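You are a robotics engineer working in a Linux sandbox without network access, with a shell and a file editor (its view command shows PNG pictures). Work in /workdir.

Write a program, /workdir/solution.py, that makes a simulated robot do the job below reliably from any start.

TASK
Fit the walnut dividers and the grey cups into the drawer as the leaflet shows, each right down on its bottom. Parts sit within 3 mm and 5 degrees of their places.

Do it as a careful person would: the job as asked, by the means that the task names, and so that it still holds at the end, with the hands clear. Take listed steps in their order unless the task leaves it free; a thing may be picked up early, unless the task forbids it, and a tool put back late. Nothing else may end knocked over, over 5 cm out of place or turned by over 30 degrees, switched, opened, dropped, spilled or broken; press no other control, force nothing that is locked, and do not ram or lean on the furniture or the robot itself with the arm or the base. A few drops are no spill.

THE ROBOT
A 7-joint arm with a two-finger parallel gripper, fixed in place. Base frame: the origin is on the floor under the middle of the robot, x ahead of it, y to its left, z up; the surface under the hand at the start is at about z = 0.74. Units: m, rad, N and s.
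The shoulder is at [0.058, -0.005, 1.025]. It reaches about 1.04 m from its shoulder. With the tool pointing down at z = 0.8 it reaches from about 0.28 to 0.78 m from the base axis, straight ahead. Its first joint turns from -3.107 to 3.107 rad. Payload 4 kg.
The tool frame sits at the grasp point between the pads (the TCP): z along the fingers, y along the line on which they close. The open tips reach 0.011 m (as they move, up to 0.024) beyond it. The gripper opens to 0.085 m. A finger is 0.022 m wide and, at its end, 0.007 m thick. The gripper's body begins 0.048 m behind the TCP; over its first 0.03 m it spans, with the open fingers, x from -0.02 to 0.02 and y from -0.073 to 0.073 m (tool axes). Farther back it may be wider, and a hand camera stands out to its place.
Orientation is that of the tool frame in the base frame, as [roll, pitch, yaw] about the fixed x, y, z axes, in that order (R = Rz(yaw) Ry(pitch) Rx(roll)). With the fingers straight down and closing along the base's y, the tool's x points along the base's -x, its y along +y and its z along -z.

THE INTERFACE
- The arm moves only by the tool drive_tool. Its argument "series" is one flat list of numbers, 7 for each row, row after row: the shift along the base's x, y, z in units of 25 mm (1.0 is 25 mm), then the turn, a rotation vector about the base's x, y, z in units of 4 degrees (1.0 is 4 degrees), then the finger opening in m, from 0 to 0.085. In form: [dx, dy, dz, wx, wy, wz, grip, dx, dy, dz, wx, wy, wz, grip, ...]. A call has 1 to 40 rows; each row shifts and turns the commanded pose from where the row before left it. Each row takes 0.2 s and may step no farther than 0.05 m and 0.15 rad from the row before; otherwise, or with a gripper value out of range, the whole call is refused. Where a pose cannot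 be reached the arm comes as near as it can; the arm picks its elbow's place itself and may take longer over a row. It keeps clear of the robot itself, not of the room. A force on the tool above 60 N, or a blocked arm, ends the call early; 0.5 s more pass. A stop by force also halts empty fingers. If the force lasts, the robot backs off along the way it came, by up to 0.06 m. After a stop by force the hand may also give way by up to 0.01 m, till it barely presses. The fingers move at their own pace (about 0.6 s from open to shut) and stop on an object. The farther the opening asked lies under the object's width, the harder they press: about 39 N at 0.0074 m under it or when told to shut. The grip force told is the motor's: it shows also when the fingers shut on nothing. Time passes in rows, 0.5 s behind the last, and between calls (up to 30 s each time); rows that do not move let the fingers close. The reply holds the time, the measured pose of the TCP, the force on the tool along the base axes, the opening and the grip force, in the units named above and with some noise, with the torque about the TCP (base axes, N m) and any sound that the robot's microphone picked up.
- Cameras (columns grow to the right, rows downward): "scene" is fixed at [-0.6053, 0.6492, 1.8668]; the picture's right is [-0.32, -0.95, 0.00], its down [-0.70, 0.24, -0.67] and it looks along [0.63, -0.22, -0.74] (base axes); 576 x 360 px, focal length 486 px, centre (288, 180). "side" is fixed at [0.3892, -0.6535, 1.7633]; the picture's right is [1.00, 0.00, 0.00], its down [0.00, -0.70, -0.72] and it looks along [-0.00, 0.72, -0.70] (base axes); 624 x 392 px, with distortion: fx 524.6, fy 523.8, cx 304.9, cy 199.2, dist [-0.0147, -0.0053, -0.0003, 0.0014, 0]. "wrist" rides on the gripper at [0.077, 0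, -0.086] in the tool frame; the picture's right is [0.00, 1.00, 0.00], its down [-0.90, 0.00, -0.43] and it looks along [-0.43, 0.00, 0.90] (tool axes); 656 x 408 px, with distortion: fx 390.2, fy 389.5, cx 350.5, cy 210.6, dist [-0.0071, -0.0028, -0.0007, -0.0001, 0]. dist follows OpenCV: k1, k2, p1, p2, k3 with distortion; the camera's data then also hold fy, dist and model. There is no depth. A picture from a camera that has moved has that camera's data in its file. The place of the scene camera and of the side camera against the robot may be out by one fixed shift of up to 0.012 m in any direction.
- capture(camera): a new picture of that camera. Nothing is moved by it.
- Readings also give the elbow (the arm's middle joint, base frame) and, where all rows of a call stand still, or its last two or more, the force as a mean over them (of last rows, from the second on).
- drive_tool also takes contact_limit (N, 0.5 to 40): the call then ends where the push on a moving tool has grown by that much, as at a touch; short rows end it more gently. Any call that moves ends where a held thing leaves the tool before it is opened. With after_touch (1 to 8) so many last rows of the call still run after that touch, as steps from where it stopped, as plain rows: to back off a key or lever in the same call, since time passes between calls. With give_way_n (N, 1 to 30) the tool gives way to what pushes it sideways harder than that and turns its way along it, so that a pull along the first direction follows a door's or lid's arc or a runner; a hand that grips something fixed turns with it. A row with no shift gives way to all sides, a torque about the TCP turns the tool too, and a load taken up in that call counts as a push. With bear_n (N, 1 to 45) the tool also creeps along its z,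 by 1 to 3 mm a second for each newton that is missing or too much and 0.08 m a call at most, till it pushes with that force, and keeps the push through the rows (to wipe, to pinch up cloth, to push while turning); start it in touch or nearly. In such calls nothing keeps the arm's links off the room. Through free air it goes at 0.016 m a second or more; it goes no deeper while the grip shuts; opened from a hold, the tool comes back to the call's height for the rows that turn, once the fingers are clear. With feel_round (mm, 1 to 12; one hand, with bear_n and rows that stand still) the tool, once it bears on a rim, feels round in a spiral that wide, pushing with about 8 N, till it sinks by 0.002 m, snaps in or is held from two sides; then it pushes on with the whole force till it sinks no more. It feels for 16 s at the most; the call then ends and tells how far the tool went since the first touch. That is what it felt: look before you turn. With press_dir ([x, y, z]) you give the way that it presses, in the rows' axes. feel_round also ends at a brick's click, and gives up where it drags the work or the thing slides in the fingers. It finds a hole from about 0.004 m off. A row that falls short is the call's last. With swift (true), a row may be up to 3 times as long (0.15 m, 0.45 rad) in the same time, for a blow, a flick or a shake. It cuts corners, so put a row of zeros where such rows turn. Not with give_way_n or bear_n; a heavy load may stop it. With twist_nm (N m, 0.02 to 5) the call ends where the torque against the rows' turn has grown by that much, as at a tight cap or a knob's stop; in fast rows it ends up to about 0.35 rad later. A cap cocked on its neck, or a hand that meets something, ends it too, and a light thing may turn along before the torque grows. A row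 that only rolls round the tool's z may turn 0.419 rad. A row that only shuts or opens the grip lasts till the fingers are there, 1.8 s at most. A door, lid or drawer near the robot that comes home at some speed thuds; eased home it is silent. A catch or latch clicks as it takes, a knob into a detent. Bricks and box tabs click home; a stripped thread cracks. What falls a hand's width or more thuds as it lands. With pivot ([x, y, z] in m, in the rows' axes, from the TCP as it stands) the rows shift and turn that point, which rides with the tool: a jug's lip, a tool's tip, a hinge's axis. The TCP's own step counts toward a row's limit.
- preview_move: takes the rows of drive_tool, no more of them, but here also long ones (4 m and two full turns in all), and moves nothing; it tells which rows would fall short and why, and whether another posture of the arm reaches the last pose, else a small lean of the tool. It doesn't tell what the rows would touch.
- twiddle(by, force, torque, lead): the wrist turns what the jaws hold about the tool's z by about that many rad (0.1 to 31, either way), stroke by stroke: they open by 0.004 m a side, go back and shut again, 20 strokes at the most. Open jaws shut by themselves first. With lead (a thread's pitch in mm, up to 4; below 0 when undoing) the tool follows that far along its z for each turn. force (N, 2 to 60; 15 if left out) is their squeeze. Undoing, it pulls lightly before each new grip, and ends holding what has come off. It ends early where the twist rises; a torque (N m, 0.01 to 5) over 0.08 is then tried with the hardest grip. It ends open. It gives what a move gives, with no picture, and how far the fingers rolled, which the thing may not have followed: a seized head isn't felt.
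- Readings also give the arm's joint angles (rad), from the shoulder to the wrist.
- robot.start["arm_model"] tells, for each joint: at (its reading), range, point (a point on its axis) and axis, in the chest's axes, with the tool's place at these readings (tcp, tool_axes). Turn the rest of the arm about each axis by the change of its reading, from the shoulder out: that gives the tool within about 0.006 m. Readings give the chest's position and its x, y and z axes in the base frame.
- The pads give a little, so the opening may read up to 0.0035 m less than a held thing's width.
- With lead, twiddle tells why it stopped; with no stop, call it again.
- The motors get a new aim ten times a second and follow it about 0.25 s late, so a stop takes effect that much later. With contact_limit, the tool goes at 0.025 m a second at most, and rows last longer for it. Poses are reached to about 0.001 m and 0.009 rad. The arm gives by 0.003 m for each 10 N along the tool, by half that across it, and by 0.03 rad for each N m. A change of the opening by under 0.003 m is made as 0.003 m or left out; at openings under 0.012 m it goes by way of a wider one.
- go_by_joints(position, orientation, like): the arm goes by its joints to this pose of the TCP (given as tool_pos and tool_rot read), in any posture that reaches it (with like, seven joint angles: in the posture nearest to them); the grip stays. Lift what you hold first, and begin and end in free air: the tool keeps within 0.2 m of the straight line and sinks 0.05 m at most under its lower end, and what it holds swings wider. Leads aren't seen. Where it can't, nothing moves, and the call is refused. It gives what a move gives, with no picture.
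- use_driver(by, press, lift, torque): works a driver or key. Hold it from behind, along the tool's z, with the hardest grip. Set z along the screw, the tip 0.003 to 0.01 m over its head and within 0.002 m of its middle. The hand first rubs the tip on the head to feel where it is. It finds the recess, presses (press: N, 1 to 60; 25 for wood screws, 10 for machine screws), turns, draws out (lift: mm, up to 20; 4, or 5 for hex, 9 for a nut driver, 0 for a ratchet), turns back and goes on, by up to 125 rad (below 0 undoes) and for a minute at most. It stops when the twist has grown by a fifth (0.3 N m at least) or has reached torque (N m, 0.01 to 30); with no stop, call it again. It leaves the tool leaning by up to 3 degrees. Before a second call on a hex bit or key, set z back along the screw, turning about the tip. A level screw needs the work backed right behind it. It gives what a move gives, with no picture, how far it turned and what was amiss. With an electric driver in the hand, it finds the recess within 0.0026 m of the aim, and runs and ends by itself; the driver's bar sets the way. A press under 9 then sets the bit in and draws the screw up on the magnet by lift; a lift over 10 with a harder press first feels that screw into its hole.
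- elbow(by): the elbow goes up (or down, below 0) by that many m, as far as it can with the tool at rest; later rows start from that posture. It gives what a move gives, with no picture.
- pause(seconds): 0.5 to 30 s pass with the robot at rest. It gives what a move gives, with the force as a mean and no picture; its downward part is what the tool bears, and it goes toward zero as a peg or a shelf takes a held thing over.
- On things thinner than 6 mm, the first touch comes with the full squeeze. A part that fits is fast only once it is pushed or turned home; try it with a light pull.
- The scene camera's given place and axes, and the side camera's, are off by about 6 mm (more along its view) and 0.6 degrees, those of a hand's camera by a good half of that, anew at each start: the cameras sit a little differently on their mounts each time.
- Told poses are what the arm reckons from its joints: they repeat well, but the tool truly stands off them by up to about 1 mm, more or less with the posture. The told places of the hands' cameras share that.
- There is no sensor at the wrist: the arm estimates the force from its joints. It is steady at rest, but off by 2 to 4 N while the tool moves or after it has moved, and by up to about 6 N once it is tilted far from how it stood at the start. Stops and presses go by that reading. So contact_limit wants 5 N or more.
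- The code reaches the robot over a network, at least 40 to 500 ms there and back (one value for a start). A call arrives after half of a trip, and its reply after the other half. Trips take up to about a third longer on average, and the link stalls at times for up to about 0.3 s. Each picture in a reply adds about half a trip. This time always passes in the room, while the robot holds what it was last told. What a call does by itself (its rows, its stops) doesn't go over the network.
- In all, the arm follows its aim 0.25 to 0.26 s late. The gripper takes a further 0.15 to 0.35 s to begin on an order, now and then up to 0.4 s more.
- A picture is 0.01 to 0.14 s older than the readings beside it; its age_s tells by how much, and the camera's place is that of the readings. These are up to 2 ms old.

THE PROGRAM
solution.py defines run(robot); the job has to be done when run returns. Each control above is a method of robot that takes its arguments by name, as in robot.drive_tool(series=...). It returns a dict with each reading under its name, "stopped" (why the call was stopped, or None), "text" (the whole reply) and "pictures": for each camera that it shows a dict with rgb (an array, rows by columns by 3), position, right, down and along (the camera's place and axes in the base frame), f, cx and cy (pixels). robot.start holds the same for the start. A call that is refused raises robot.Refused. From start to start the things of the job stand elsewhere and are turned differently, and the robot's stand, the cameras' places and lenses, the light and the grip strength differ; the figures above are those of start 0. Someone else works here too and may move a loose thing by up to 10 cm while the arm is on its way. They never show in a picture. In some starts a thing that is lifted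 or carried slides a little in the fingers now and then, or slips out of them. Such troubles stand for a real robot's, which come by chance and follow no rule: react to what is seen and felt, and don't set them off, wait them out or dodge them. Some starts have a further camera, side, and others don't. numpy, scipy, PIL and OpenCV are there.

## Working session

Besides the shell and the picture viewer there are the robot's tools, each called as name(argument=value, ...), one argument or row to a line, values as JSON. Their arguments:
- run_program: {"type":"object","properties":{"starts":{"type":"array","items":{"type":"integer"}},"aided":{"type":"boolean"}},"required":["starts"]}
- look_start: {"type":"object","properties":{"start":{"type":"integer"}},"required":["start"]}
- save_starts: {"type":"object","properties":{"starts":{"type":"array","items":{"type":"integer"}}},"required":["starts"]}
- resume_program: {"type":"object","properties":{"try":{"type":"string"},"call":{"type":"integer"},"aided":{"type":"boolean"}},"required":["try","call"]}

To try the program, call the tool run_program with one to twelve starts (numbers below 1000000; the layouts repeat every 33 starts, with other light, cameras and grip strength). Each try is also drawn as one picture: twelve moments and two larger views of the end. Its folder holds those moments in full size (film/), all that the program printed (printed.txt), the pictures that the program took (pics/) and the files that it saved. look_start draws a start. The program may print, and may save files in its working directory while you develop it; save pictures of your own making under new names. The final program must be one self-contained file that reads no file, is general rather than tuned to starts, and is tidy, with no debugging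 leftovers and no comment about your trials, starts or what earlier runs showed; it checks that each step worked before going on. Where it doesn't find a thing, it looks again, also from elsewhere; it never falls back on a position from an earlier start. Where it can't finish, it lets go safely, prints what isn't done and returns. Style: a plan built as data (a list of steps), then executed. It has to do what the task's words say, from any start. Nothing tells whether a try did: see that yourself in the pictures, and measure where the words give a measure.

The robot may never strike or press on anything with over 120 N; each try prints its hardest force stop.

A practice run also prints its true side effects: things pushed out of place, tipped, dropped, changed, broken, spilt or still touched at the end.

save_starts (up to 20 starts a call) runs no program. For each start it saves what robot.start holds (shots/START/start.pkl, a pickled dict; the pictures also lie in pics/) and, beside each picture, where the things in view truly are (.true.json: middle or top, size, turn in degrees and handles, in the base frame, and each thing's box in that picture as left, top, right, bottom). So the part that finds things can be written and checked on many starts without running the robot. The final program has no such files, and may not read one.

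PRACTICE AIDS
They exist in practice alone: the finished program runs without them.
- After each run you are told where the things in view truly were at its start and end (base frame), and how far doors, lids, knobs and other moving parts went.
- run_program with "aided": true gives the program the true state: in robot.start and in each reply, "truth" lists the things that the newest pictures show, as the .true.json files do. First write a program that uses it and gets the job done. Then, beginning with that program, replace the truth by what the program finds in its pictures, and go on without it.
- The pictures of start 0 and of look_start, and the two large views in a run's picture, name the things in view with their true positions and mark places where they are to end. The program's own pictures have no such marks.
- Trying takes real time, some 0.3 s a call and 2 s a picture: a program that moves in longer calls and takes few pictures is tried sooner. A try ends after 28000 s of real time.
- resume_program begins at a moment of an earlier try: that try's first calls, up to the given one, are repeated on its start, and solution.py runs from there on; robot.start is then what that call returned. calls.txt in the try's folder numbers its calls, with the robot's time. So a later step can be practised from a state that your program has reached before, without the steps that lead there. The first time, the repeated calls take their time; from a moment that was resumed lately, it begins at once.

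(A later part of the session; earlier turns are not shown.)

```bash
cd /workdir; wc -l src/*.py; cat src/p1_model.py
```

```text
  218 src/p1_model.py
  291 src/p2_vision.py
  154 src/p3_arm.py
  487 src/p4_job.py
 1150 total
"""Fits the walnut dividers and the grey cups into the drawer, as the leaflet shows.

Poses are 4 x 4 matrices in the base frame. The drawer's frame lies on the table under the middle
of its hollow, with x toward the walnut front. A part's frame lies in the middle of its bottom,
with x along its length and y across the two faces that the fingers take.
"""
import re
from collections import namedtuple
from contextlib import suppress
from copy import copy

import cv2
import numpy as np
from numpy.linalg import inv, norm
from scipy.ndimage import binary_closing, label, map_coordinates
from scipy.optimize import least_squares
from scipy.spatial import cKDTree
from scipy.spatial.transform import Rotation

MM = 0.001
DEG = np.pi / 180

# ---------------------------------------------------------------------------------- the plan

Step = namedtuple("Step", "panel kind x y turn")    # place in the drawer: mm, mm, degrees

PLAN = [
    Step(2, "long divider", 0, 34.5, 0),
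    Step(2, "long divider", 0, -34.5, 0),
    Step(3, "crossbar", 132, 0, 90),
    Step(3, "crossbar", 66, 0, 90),
    Step(4, "short divider", 0, 0, 90),
    Step(4, "short divider", -132, 0, 90),
    Step(4, "short divider", -66, -69, 90),
    Step(5, "short divider", 0, 69, 90),
    Step(5, "short divider", -66, 69, 90),
    Step(5, "short divider", -132, 69, 90),
    Step(6, "cup", 99, -69, 0),
    Step(6, "cup", 99, 69, 0),
    Step(6, "cup", 165, 0, 0),
]


# ------------------------------------------------------------------------------------- poses

def pose(x=0.0, y=0.0, z=0.0, yaw=0.0):
    return twist([x, y, z, 0, 0, yaw])


def twist(six):
    """The pose with this shift and this rotation vector."""
    T = np.eye(4)
    T[:3, :3] = Rotation.from_rotvec(six[3:]).as_matrix()
    T[:3, 3] = six[:3]
    return T


def untwist(T):
    return np.r_[T[:3, 3], Rotation.from_matrix(T[:3, :3]).as_rotvec()]


def pitched(angle):
    return twist([0, 0, 0, 0, angle, 0])


def raised(T, height):
    return pose(z=height) @ T


def carry(T, points):
    return np.asarray(points, float) @ T[:3, :3].T + T[:3, 3]


def yaw_of(T):
    return np.arctan2(T[1, 0], T[0, 0])


def wrap(angle, period=2 * np.pi):
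    return (angle + period / 2) % period - period / 2


def lattice(*axes):
    """All combinations of the given coordinates, one point a row."""
    return np.stack(np.meshgrid(*axes, indexing="ij"), -1).reshape(-1, len(axes))


# ------------------------------------------------------------------------------------ shapes

class Solid:
    """A body of boxes less cut-outs, each given as x0, x1, y0, y1, z0, z1 in mm."""

    def __init__(self, boxes, cuts=()):
        boxes, cuts = (np.array(b, float).reshape(-1, 3, 2) * MM for b in (boxes, cuts))
        self.bounds = np.c_[boxes[:, :, 0].min(0), boxes[:, :, 1].max(0)]
        planes = [np.unique(np.concatenate([boxes, cuts])[:, k].round(7)) for k in range(3)]
        middles = lattice(*[(p[1:] + p[:-1]) / 2 for p in planes])[:, None]
        within = [((middles > b[..., 0]) & (middles < b[..., 1])).all(2).any(1) for b in (boxes, cuts)]
        filled = (within[0] & ~within[1]).reshape([len(p) - 1 for p in planes])
        self.edges = np.array(list(self._edges(filled, planes)))
        self.boxes = np.array(list(self._boxes(filled, planes)))

    @staticmethod
    def _edges(filled, planes):
        """Grid lines with one or three filled cells round them."""
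        for k in range(3):
            i, j = [a for a in range(3) if a != k]
            cells = np.pad(filled, 1).astype(int).transpose(i, j, k)
            around = [cells[:-1, :-1], cells[1:, :-1], cells[:-1, 1:], cells[1:, 1:]]
            pattern = sum(c << n for n, c in enumerate(around)) * (sum(around) % 2)
            for a, b in np.argwhere(pattern.any(2)):
                changes = np.flatnonzero(np.diff(pattern[a, b]))
                for first, last in zip(changes, changes[1:]):
                    if pattern[a, b, first + 1]:
                        edge = np.zeros((2, 3))
                        edge[:, i], edge[:, j], edge[:, k] = planes[i][a], planes[j][b], planes[k][[first, last]]
                        yield edge

    @staticmethod
    def _boxes(filled, planes):
        """Large boxes that together cover the filled cells."""
        left = filled.copy()
        while left.any():
            low = np.argwhere(left)[0]
            high = low + 1
            for k in (2, 1, 0):
                step = np.eye(3, dtype=int)[k]
                while high[k] < filled.shape[k] and filled[tuple(map(slice, low, high + step))].all():
                    high += step
            left[tuple(map(slice, low, high))] = False
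            yield [planes[k][[low[k], high[k]]] for k in range(3)]

    def joined(self, other, T):
        """This body together with another that stands square to it."""
        both = copy(self)
        both.edges = np.r_[self.edges, carry(T, other.edges)]
        both.boxes = np.r_[self.boxes, np.sort(carry(T, other.boxes.transpose(0, 2, 1)).transpose(0, 2, 1))]
        return both

    def edge_points(self, counts):
        """So many points on each edge, with their edge's direction and number."""
        spans = self.edges[:, 1] - self.edges[:, 0]
        edge = np.repeat(np.arange(len(counts)), counts)
        share = (np.arange(len(edge)) - (np.cumsum(counts) - counts)[edge] + 1) / (counts[edge] + 1)
        return self.edges[edge, 0] + share[:, None] * spans[edge], spans[edge] / norm(spans[edge], axis=1)[:, None], edge

    def hides(self, eye, points):
        rays = points - eye
        rays[abs(rays) < 1e-9] = 1e-9
        ends = 1 - 0.2 * MM / norm(rays, axis=1)
        hidden = np.zeros(len(points), bool)
        for box in self.boxes:
            low, high = (box[:, 0] - eye) / rays, (box[:, 1] - eye) / rays
            enter, leave = np.minimum(low, high).max(1), np.maximum(low, high).min(1)
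            hidden |= (enter < leave) & (leave > 0) & (enter < ends)
        return hidden

    def distance(self, points):
        """From the nearest of the points to the body."""
        outside = np.maximum(self.boxes[:, :, 0] - points[:, None], points[:, None] - self.boxes[:, :, 1])
        return norm(np.maximum(outside, 0), axis=2).min()


TABLE_Z = 0.74
FLOOR, WALL, FRONT = 8.5 * MM, 68 * MM, 92 * MM       # heights on the drawer
PLATE = 44 * MM                                     # height of a divider
DRAWER = Solid(
    [(-206.7, 206.7, -110.8, 110.8, 0, 68), (206.7, 225.4, -123.1, 123.1, 0, 91.9)],
    [(-195.1, 195.1, -99.1, 99.1, 8.5, 69)]
    + [(x - 3.75, x + 3.75, -102, 102, 8.5, 69) for x in (-132, -66, 0, 66, 132)]
    + [(-198.1, 198.1, y - 5.25, y + 5.25, 8.5, 69) for y in (-34.5, 34.5)])

# turns: the turns about z, in degrees, that leave the part looking the same
# foot: its height over the table while it waits; bites: how deep the fingers may take it, in mm
# match: the share of its edges that a picture has to show
Kind = namedtuple("Kind", "solid turns foot bites match", defaults=[0.62])
KINDS = {
    "long divider": Kind(Solid(
        [(-197.25, 197.25, -4.5, 4.5, 0, 44)],
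        [(x - 3.75, x + 3.75, -5, 5, 22, 45) for x in (66, 132)]
        + [(x - 3.75, x + 3.75, y, y + 4, -1, 45) for x in (-132, -66, 0) for y in (-5.5, 1.5)]), (0,), 8 * MM, (25, 18)),
    "crossbar": Kind(Solid(
        [(-101.25, 101.25, -3, 3, 0, 44)],
        [(x - 5.25, x + 5.25, -4, 4, -1, 22) for x in (-34.5, 34.5)]), (0, 180), 8 * MM, (25, 18, 13, 9)),
    "short divider": Kind(Solid([(-32.25, 32.25, -3, 3, 0, 44)]), (0, 180), 8 * MM, (25, 18, 13, 9)),
    "cup": Kind(Solid([(-28.4, 28.4, -28.4, 28.4, 0, 58)], [(-26, 26, -26, 26, 3, 59)]), (0, 90, 180, 270), 0, (24, 18, 13), 0.42),
}
Part = namedtuple("Part", "kind pose")

SHOULDER = np.array([0.06, 0.0, 1.025])
WRIST_TO_TCP = 0.3095
FINGERS_DOWN = twist([0, 0, 0, np.pi, 0, 0])         # the camera is on the side of +x
WIDE_OPEN = 0.085


def tip_reach(opening):
    """How far the finger tips stand out beyond the TCP."""
    return np.interp(opening, [0, 0.02, 0.04, 0.057, 0.07, 0.085], [24, 23.5, 22, 19, 16, 11]) * MM


def finger_boxes(opening):
    """Boxes round the pad, the link and the knuckle of each finger, in the tool frame."""
    y, z = opening / 2 / MM, tip_reach(opening) / MM
    one = np.array([(-11, 11, y, y + 7, z - 38, z), (-9, 9, y, y + 13, z - 50, z - 8),
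                    (-14, 14, y, y + 22, z - 62, z - 44), (-14, 14, y + 15, y + 38, z - 80, z - 47)])
    other = one[:, [0, 1, 3, 2, 4, 5]] * (1, 1, -1, -1, 1, 1)
    return np.r_[one, other].reshape(-1, 3, 2) * MM


def hand_points(opening):
    """Points all over the outside of the fingers, the gripper's body and the camera, in the tool frame."""
    y, z = opening / 2 / MM, tip_reach(opening) / MM
    side = np.array([(11, y, z), (11, y + 7, z), (11, y + 8, z - 20), (13, y + 14, z - 37), (14, y + 29, z - 45),
                     (14, 58 + 0.35 * y, z - 82), (38, 62 + 0.25 * y, -100), (45, 45, -170)])
    side = np.concatenate([np.linspace(a, b, 6, endpoint=False) for a, b in zip(side, side[1:])])
    fingers = (side * lattice((-1, 0, 1), (-1, 1), (1,))[:, None]).reshape(-1, 3)
    palm = lattice((-20, 20), (-y - 10, 0, y + 10), (z - 42, z - 60))
    camera = lattice((45, 70, 100), (-35, 0, 35), (-72, -130))
    return np.r_[fingers, palm, camera] * MM
```

```bash
cd /workdir; cat src/p2_vision.py
```

```text
# ---------------------------------------------------------------------------------- pictures

def ramp(values, low, high):
    return np.clip((values - low) / (high - low), 0, 1).astype(np.float32)


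def camera_pose(picture):
    T = pose(*picture["position"])
    T[:3, :3] = Rotation.from_matrix(np.c_[picture["right"], picture["down"], picture["along"]]).as_matrix()
    return T


class View:
    """A picture with its camera. For the hand camera, the fingers are masked out."""

    def __init__(self, picture, tool=None, mount=None, opening=None):
        self.image = cv2.GaussianBlur(np.asarray(picture["rgb"], np.float32), (0, 0), 0.7)
        self.camera = camera_pose(picture) if tool is None else tool @ mount
        self.focal = np.array([picture["f"], picture.get("fy", picture["f"])])
        self.centre = np.array([picture["cx"], picture["cy"]]) - 0.5
        self.lens = np.asarray(picture.get("dist", np.zeros(5)), float)
        self.tool, self.opening = tool, opening
        self.free = np.ones(self.image.shape[:2], np.uint8)
        if tool is not None:
            for box in finger_boxes(opening):
                outline = cv2.convexHull(self.project(carry(tool, lattice(*box))).round().astype(np.int32))
                cv2.fillConvexPoly(self.free, outline, 0)
        self.free = cv2.erode(self.free, np.ones((9, 9), np.uint8), borderValue=0)

    def project(self, points):
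        seen = carry(inv(self.camera), points)
        x, y = np.clip(seen[:, :2] / np.maximum(seen[:, 2:], MM), -2, 2).T
        k1, k2, p1, p2, k3 = self.lens
        r = np.minimum(x * x + y * y, 2)
        bend = 1 + r * (k1 + r * (k2 + r * k3))
        return self.centre + self.focal * np.c_[x * bend + 2 * p1 * x * y + p2 * (r + 2 * x * x),
                                                y * bend + 2 * p2 * x * y + p1 * (r + 2 * y * y)]

    def shows(self, points, bodies=()):
        """Which of the points are in the picture, behind neither a finger nor one of the bodies."""
        shown = self.read(self.free, points) > 0
        for solid, T in bodies:
            shown[shown] = ~solid.hides(carry(inv(T), self.camera[:3, 3]), carry(inv(T), points[shown]))
        return shown

    def read(self, layer, points):
        pixels = np.clip(self.project(points).round().astype(int), 0, np.array(layer.shape[1::-1]) - 1)
        return layer[pixels[:, 1], pixels[:, 0]]

    def layer(self, name):
        """How much each pixel looks like walnut, pale wood or the dark inside of a cup: 0 to 1."""
        logs = np.log(self.image + 6)
        red, yellow, light = logs[..., 0] - logs[..., 1], logs[..., 1] - logs[..., 2], self.image[..., 1]
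        grey = (abs(red) < 0.12) & (abs(yellow) < 0.1) & (light > 90)
        if grey.mean() > 0.05:
            red, yellow = red - np.median(red[grey]), yellow - np.median(yellow[grey])
            light = light / np.percentile(light[grey], 30)
        else:
            light = light / 160
        walnut = ramp(red - 0.45 * yellow, 0.05, 0.13) * ramp(yellow, 0.0, 0.08)
        if name == "walnut":
            return walnut
        if name == "walnut top":
            return walnut * ramp(light, -0.6, 0.8)
        if name == "pale":
            return ramp(yellow, 0.04, 0.12) * ramp(red, -0.04, 0.0) * (1 - walnut)
        return ramp(light, 0.75, 0.3) * ramp(red, 0.16, 0.08) * ramp(yellow, 0.2, 0.1)

    def edge_offsets(self, pixels, normals, reach):
        """How far along its normal the nearest clear edge is from each pixel, and its contrast."""
        steps = np.arange(-reach - 1, reach + 1.25, 0.5)
        profile = 0
        for aside in (-1.5, 0, 1.5):
            at = (pixels + aside * normals[:, ::-1] * (1, -1))[:, None] + steps[:, None] * normals[:, None]
            profile = profile + cv2.remap(self.image, at.astype(np.float32), None, cv2.INTER_CUBIC,
                                          borderMode=cv2.BORDER_REPLICATE) / 3
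        slope = norm(profile[:, 2:] - profile[:, :-2], axis=2)
        before, here, after, steps = slope[:, :-2], slope[:, 1:-1], slope[:, 2:], steps[2:-2]
        peaks = here * ((here >= before) & (here > after))
        best = np.arange(len(pixels)), (np.sqrt(peaks) * np.exp(-(steps / reach) ** 2)).argmax(1)
        fine = 0.25 * (before - after)[best] / np.minimum((before - 2 * here + after)[best], -1e-6)
        return steps[best[1]] + np.clip(fine, -0.5, 0.5), peaks[best]


# ---------------------------------------------------------------- fitting shapes to pictures

Fit = namedtuple("Fit", "pose match count information")


def outline(view, solid, T, others=()):
    """The visible edge points of a body, with their pixels, normals and edge numbers."""
    ends = view.project(carry(T, solid.edges.reshape(-1, 3))).reshape(-1, 2, 2)
    lengths = norm(ends[:, 1] - ends[:, 0], axis=1)
    points, along, edge = solid.edge_points(np.clip(lengths / 3.5, 0, 30 + lengths / 10).astype(int))
    shown = view.shows(carry(T, points), [(solid, T), *others])
    points, along, edge = points[shown], along[shown], edge[shown]
    pixels = view.project(carry(T, points))
    ahead = view.project(carry(T, points + along * MM)) - pixels
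    normals = ahead[:, ::-1] * (-1, 1) / np.maximum(norm(ahead, axis=1), 1e-9)[:, None]

    eye = carry(inv(T), view.camera[:3, 3])
    aside = np.cross(points - eye, along)
    aside *= 0.02 * MM / np.maximum(norm(aside, axis=1), 1e-9)[:, None]
    outer = ~(solid.hides(eye, eye + 3 * (points + aside - eye)) & solid.hides(eye, eye + 3 * (points - aside - eye)))
    clear = np.ones(len(points), bool)
    a, b = cKDTree(pixels).query_pairs(4, output_type="ndarray").T
    gaps = abs(((pixels[a] - pixels[b]) * normals[a]).sum(1))
    crowded = (edge[a] != edge[b]) & (abs((normals[a] * normals[b]).sum(1)) > 0.8) & (0.3 < gaps) & (gaps < 3)
    for one, other in ((a, b), (b, a)):
        clear[one[crowded & (outer[other] | ~outer[one])]] = False
    return points[clear], pixels[clear], normals[clear], edge[clear]


def fit(views, solid, guess, doubt, others=(), reaches=(6, 4, 3, 2, 2), start=None, pivot=np.eye(4)):
    """Moves a body till its edges lie on the pictures' edges.

    doubt: how far the guess may be off along and about the axes of the body's pivot, in mm and degrees.
    The match is the share of the visible edges that have an edge of the picture on them.
    """
    prior = np.diag((np.array(doubt) * np.repeat([MM, DEG], 3)) ** -2.0)
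    placed = lambda six: guess @ pivot @ twist(six) @ inv(pivot)
    six = np.zeros(6) if start is None else untwist(inv(guess @ pivot) @ start @ pivot)
    match, count, information = 0.0, 0, np.zeros((6, 6))
    for reach in reaches:
        slopes, gaps, weights, edges = [], [], [], []
        for number, view in enumerate(views):
            points, pixels, normals, edge = outline(view, solid, placed(six), others)
            if len(points):
                gap, contrast = view.edge_offsets(pixels, normals, reach)
                moved = [view.project(carry(placed(six + d), points)) for d in 1e-5 * np.eye(6)]
                slopes.append(np.stack([((m - pixels) * normals).sum(1) / 1e-5 for m in moved], 1))
                gaps.append(gap)
                weights.append(ramp(contrast, 2.5, 9))
                edges.append(edge + number * len(solid.edges))
        if not slopes:
            return Fit(guess, 0.0, 0, information)
        slopes, gaps, weights, edges = map(np.concatenate, (slopes, gaps, weights, edges))
        members = np.unique(edges)[:, None] == edges
        both, step = np.c_[slopes, gaps], np.zeros(6)
        for width in np.array([1.5, 1, 0.7, 0.5, 0.5, 0.5]) * reach / 1.3:
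            # Each point is off by its own noise, and each edge as a whole by its bevel and blur.
            trust = weights / (1 + ((gaps - slopes @ step) / width) ** 2) ** 2 / 0.5 ** 2
            sums = (members * trust) @ both
            normal = (both.T * trust) @ both - (sums.T / (members @ trust + 0.25 ** -2)) @ sums
            information = normal[:6, :6]
            step = np.linalg.solve(information + prior, normal[:6, 6] - prior @ six)
        six = six + step
        match = np.average((abs(gaps - slopes @ step) < 1) & (weights > 0.15), weights=np.bincount(edges)[edges] ** -0.5)
        count = len(gaps)
    return Fit(placed(six), float(match), count, information)


def search(views, solid, guess, doubt, others=(), span=6 * MM, pivot=np.eye(4)):
    """The best of several fits that start from places round the guess."""
    trials = [fit(views, solid, guess, doubt, others, (7, 5, 3), guess @ pose(x, y), pivot)
              for x, y in lattice((0, -span, span), (0, -span, span))]
    return fit(views, solid, guess, doubt, others, (3, 2, 2), max(trials, key=lambda f: f.match).pose, pivot)


def calibrate(views, fits):
    """The correction to the camera's seat on the hand, and the drawer's pose, from the drawer seen from several sides."""
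    def misfit(x):
        drawer = fits[0].pose @ twist(x[6:])
        terms = [x[:6] / np.repeat([5 * MM, 0.5 * DEG], 3), drawer[2, :2] / (0.05 * DEG),
                 [(drawer[2, 3] - TABLE_Z) / (0.7 * MM)]]
        for view, found in zip(views, fits):
            in_camera = inv(view.camera) @ found.pose
            own = inv(found.information + np.eye(6))
            move = np.stack([untwist(in_camera @ twist(d) @ inv(in_camera)) / 1e-6 for d in 1e-6 * np.eye(6)], 1)
            spread = move @ own @ move.T + np.diag(np.repeat([0.4 * MM, 0.05 * DEG], 3) ** 2)
            error = untwist(inv(view.camera @ twist(x[:6])) @ drawer @ inv(in_camera))
            terms.append(np.linalg.solve(np.linalg.cholesky(spread), error))
        return np.concatenate(terms)

    x = least_squares(misfit, np.zeros(12), x_scale=MM, loss="soft_l1", f_scale=2).x
    return twist(x[:6]), fits[0].pose @ twist(x[6:])


# ----------------------------------------------------------------------- searching the table

class Chart:
    """A map of the table from above, on which several views are laid over each other."""

    def __init__(self, views, frame, xs, ys, cell):
        self.views, self.frame, self.cell = views, frame, cell
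        self.xs, self.ys = np.arange(*xs, cell), np.arange(*ys, cell)

    def agreed(self, name, height, bodies=(), least=2):
        """The lowest value that any view has of each point at this height; 0 where too few views show it."""
        points = carry(self.frame, lattice(self.xs, self.ys, [height]))
        lowest, counts = np.ones(len(points), np.float32), np.zeros(len(points), int)
        for view in self.views:
            shown = view.shows(points, bodies)
            lowest[shown] = np.minimum(lowest[shown], view.read(view.layer(name), points[shown]))
            counts += shown
        return (lowest * (counts >= least)).reshape(len(self.xs), len(self.ys))

    def sample(self, layer, points):
        cells = (carry(inv(self.frame), points)[:, :2] - (self.xs[0], self.ys[0])) / self.cell
        return map_coordinates(layer, cells.T, order=1)

    def score(self, layer, patches, yaw):
        """At each cell, the weighted sum of the layer's means over patches (weight, boxes in mm)."""
        half = int(max(np.hypot(*np.abs(np.reshape(b, (2, 2))).max(1)) for _, boxes in patches for b in boxes)
                   * MM / self.cell) + 1
        offsets = np.arange(-half, half + 1) * self.cell / MM
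        x, y = carry(pose(yaw=-yaw), lattice(offsets, offsets, [0])).T[:2]
        soft = self.cell / MM
        kernel = 0
        for weight, boxes in patches:
            cover = sum(ramp(np.minimum.reduce([x - x0, x1 - x, y - y0, y1 - y]), -soft / 2, soft / 2)
                        for x0, x1, y0, y1 in boxes)
            kernel = kernel + weight * cover / cover.sum()
        return cv2.filter2D(layer, -1, kernel.reshape(len(offsets), -1), borderType=cv2.BORDER_CONSTANT)

    def peaks(self, terms, yaws, least, apart):
        """Score and pose of the places where the (layer, patches) terms add up best."""
        best, turn = np.full((len(self.xs), len(self.ys)), -9, np.float32), 0
        for yaw in yaws:
            total = sum(self.score(layer, patches, yaw) for layer, patches in terms)
            best, turn = np.maximum(best, total), np.where(total > best, yaw, turn)
        found = []
        while best.max() > least and len(found) < 100:
            i, j = np.unravel_index(best.argmax(), best.shape)
            found.append((best[i, j], self.frame @ pose(self.xs[i], self.ys[j], 0, turn[i, j])))
            best[np.hypot(self.xs[:, None] - self.xs[i], self.ys - self.ys[j]) < apart] = -9
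        return found


def frame_boxes(x, y, width):
    """The four sides of a rectangle's border, from its inner half-sizes."""
    return [(-x, x, y, y + width), (-x, x, -y - width, -y), (x, x + width, -y, y), (-x - width, -x, -y, y)]


def spot_drawer(views):
    """The rough pose of the best match for a pale rim with a walnut front, or None."""
    chart = Chart(views, pose(z=TABLE_Z), (-0.3, 1.0), (-0.9, 0.9), 5 * MM)
    rim = [(1, frame_boxes(195, 99, 12)), (-1, [(-140, 140, -45, 45)]), (-0.5, frame_boxes(213, 117, 10))]
    front = [(0.7, [(207, 226, -120, 120)]), (-0.3, [(232, 245, -120, 120)])]
    terms = [(chart.agreed("pale", WALL, least=1), rim), (chart.agreed("walnut", FRONT - 5 * MM, least=1), front)]
    found = chart.peaks(terms, np.arange(0, 360, 3) * DEG, 0.5, 2.0)
    return found[0][1] if found else None


def trace(chart, layer, T, least):
    """Pose and length of the straight strip of a layer that runs through about this pose."""
    along, strips = np.arange(-200, 201) * 2 * MM, []
    for turn in np.arange(-7, 7.1, 0.5) * DEG:
        line = T @ pose(yaw=turn)
        profile = chart.sample(layer, carry(line, lattice(along, (-MM, MM), [0]))).reshape(-1, 2).mean(1)
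        pieces, _ = label(binary_closing(profile > least, np.ones(7)))
        piece = (pieces == pieces[200]) & (pieces > 0)
        if piece.any():
            strips.append((profile[piece].sum(), line @ pose(along[piece].mean()), np.ptp(along[piece])))
    return max(strips, key=lambda strip: strip[0], default=(0, T, 0))[1:]


def notches_ahead(views, T):
    """A long divider's pose with x toward its notches: they are dark where its grooves leave a bright web."""
    def brightness(way):
        points = carry(way, lattice((65, 67, 131, 133), (-1, 0, 1), (44,)) * MM)
        return np.concatenate([v.read(v.image, points)[v.shows(points), 1] for v in views]).mean()

    return min(T, T @ pose(yaw=np.pi), key=brightness)


def spot_parts(views, drawer):
    """The dividers and cups that stand on the table round the drawer."""
    chart = Chart(views, drawer, (-0.7, 0.64), (-0.22, 0.4), 2 * MM)
    outside = (abs(chart.xs[:, None] - 0.012) > 0.224) | (abs(chart.ys) > 0.114 + 0.018 * (chart.xs[:, None] > 0.19))
    tops, hollows = chart.agreed("walnut top", 8 * MM + PLATE) * outside, chart.agreed("dark", 56 * MM) * outside
    ridge = [(1, [(-28, 28, -2, 2)]), (-1, [(-28, 28, 8, 12), (-28, 28, -12, -8)])]
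    square = [(1, [(-24, 24, -24, 24)]), (-1, frame_boxes(30, 30, 6))]
    rough = [Part("cup", T) for _, T in chart.peaks([(hollows, square)], np.arange(0, 90, 3) * DEG, 0.45, 0.05)]
    for score, T in chart.peaks([(tops, ridge)], np.arange(0, 180, 5) * DEG, 0.12, 0.025):
        if all(KINDS[p.kind].solid.distance(carry(inv(p.pose), T[None, :3, 3] + [0, 0, 0.02])) > 0.012 for p in rough):
            T, length = trace(chart, tops, T, 0.3 * score)
            rough += [Part(name, raised(T, kind.foot)) for name, kind in KINDS.items()
                      if name != "cup" and abs(length - np.ptp(kind.solid.bounds[0])) < 20 * MM]
    found = []
    for part in rough:
        solid = KINDS[part.kind].solid
        others = [(DRAWER, drawer)] + [(KINDS[p.kind].solid, p.pose) for p in rough if p is not part]
        corners = carry(part.pose, lattice(*solid.bounds))
        near = sorted(views, key=lambda v: norm(v.camera[:3, 3] - part.pose[:3, 3]) - v.shows(corners).sum())[:3]
        best = fit(near, solid, part.pose, (4, 3, 0.5, 0.2, 0.2, 3), others, (5, 4, 3, 2, 2))
        if best.match > (0.35 if part.kind == "cup" else 0.6):
            found.append(Part(part.kind, notches_ahead(near, best.pose) if part.kind == "long divider" else best.pose))
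    return found
```

```bash
cd /workdir; cat src/p3_arm.py
```

```text
# ----------------------------------------------------------------------------------- the arm

class Trouble(Exception):
    """A step did not work."""


def azimuth(T):
    return np.arctan2(*(T[:2, 3] - SHOULDER[:2])[::-1])


def heading(T):
    """The tool's turn about the vertical, whatever its lean."""
    _, _, z, w = Rotation.from_matrix((T @ inv(FINGERS_DOWN))[:3, :3]).as_quat()
    return 2 * np.arctan2(z, w)


def roll(T):
    """About what the last joint reads at this pose."""
    return wrap(heading(T) - azimuth(T))


def stretch(T):
    """From the shoulder to the wrist at this pose of the tool."""
    return norm(carry(T, [0, 0, -WRIST_TO_TCP]) - SHOULDER)


def leaned(T, about, angle):
    """The pose turned about a point, so that the wrist comes toward the robot."""
    side = azimuth(pose(*about))
    return pose(*about, side) @ pitched(-angle) @ inv(pose(*about, side)) @ T


def within_reach(T, about, limit=0.72):
    """The pose, leaned about a point no more than the arm's length asks for."""
    options = [leaned(T, about, angle) for angle in np.arange(0, 60, 0.5) * DEG]
    return next((o for o in options if stretch(o) <= limit), min(options, key=stretch))


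def between(a, b, share):
    T = np.eye(4)
    T[:3, :3] = twist(untwist(b @ inv(a)) * share)[:3, :3] @ a[:3, :3]
    T[:3, 3] = a[:3, 3] + share * (b[:3, 3] - a[:3, 3])
    return T


def difference(a, b):
    """The shift and the turn, in the base's axes, that lead from pose a to pose b."""
    return np.r_[b[:3, 3] - a[:3, 3], untwist(b @ inv(a))[3:]]


def rows_for(a, b, step):
    change = difference(a, b)
    return int(np.ceil(max(norm(change[:3]) / step, norm(change[3:]) / 0.13, 1e-6)))


class Arm:
    """Moves the tool to poses, and keeps track of the pose that the arm was last told."""

    def __init__(self, robot):
        self.robot = robot
        self.read(robot.start)
        self.aim, self.grip = self.tool, WIDE_OPEN
        self.mount = inv(self.tool) @ camera_pose(robot.start["pictures"]["wrist"])

    def read(self, reply):
        self.tool = pose(*reply["tool_pos"])
        self.tool[:3, :3] = Rotation.from_euler("xyz", reply["tool_rot"]).as_matrix()
        self.force, self.squeeze = np.array(reply["wrist_force"]), reply["grasp_force"]
        self.opening, self.joints = reply["opening"], reply["joint angles"]
        self.stopped = reply["stopped"]

    def drive(self, poses, **options):
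        """One row for each pose. Tells whether all of them ran."""
        swings = 0
        while poses:
            way = [self.aim] + poses[:40]
            series = [float(v) for a, b in zip(way, way[1:])
                      for v in (*difference(a, b) / np.repeat([25 * MM, 4 * DEG], 3), self.grip)]
            self.read(self.robot.drive_tool(series=series, **options))
            if not self.stopped:
                self.aim, poses = way[-1], poses[40:]
                continue
            row = int(np.clip(int((re.findall(r"row (\d+)", self.stopped) or [1])[0]), 1, len(way) - 1))
            self.aim = self.tool
            if "row's line" in self.stopped:
                line, gone = way[row][:3, 3] - way[row - 1][:3, 3], self.tool[:3, 3] - way[row - 1][:3, 3]
                self.aim = between(way[row - 1], way[row], np.clip(gone @ line / (line @ line + 1e-12), 0, 1))
                self.aim[2, 3] = self.tool[2, 3]
            if "robot's body" not in self.stopped or swings == 4:
                return False
            swings += 1
            self.move_elbow(-0.04 if self.joints[2] * self.joints[0] < 0 else 0.1)
            poses = self.rows_to(way[row], 0.02) + poses[row:]
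        return True

    def glide(self, poses):
        """Drives through free air and comes to rest."""
        if not self.drive(poses + poses[-1:]):
            raise Trouble(f"the arm was stopped on its way: {self.stopped}")

    def anchor(self):
        """Tells the arm its aim as a whole pose, since stops leave the sum of the rows in doubt."""
        angles = Rotation.from_matrix(self.aim[:3, :3]).as_euler("xyz")
        with suppress(self.robot.Refused):
            self.read(self.robot.go_by_joints(position=self.aim[:3, 3].tolist(), orientation=angles.tolist(),
                                              like=self.joints))

    def move_elbow(self, by):
        self.read(self.robot.elbow(by=by))
        self.aim = self.tool

    def rows_to(self, target, step):
        count = rows_for(self.aim, target, step)
        return [between(self.aim, target, (n + 1) / count) for n in range(count)]

    def line(self, target, step=0.025, rest=0, **options):
        return self.drive(self.rows_to(target, step) + [target] * rest, **options)

        self.grip = opening
        self.drive([self.aim] * 2)

    def travel(self, target, height=0.0, step=0.04):
        """Rises to the height, swings round the robot without winding up the wrist, and comes down."""
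        ends = [raised(T, max(0, height - T[2, 3])) for T in (self.aim, target)]
        ends = [T if stretch(T) < 0.728 else within_reach(T, T[:3, 3], 0.728) for T in ends]
        rolls = [self.joints[6] + wrap(roll(ends[0]) - self.joints[6]), roll(ends[1])]
        polar = np.array([[azimuth(T), norm(T[:2, 3] - SHOULDER[:2]), T[2, 3], r] for T, r in zip(ends, rolls)])
        leans = [pose(yaw=-heading(T)) @ T for T in ends]
        fine = [between(self.aim, ends[0], s) for s in np.linspace(0, 1, 20)]
        for share in np.linspace(0, 1, 200):
            side, radius, z, turn = polar[0] + share * (polar[1] - polar[0])
            T = pose(yaw=side + turn) @ between(*leans, share)
            T[:3, 3] = SHOULDER[0] + radius * np.cos(side), SHOULDER[1] + radius * np.sin(side), z
            fine.append(T)
        fine += [between(ends[1], target, s) for s in np.linspace(0, 1, 20)]
        changes = np.array([difference(a, b) for a, b in zip(fine, fine[1:])])
        way = np.r_[0, np.cumsum(np.maximum(norm(changes[:, :3], axis=1) / step, norm(changes[:, 3:], axis=1) / 0.14))]
        count = int(way[-1]) + 3
        speeds = np.minimum.reduce([np.ones(count), np.arange(1, count + 1) / 3, np.arange(count, 0, -1) / 3])
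        marks = np.interp(np.cumsum(speeds) / speeds.sum() * way[-1], way, np.arange(len(fine)))
        poses = [between(fine[int(m)], fine[min(int(m) + 1, len(fine) - 1)], m % 1) for m in marks[:-1]]
        self.glide(poses + [target])

    def viewpoint(self, point, distance, like, up=8 * DEG):
        """The tool's pose, turned like the given one, for a picture that has the point so far up."""
        T = pose(*-like[:3, 3]) @ like
        T[:3, 3] = point - carry(T @ self.mount, distance * np.array([0, -np.sin(up), np.cos(up)]))
        return within_reach(T, point, 0.70)

    def look(self):
        return View(self.robot.capture(camera="wrist")["pictures"]["wrist"], self.tool, self.mount, self.opening)
```

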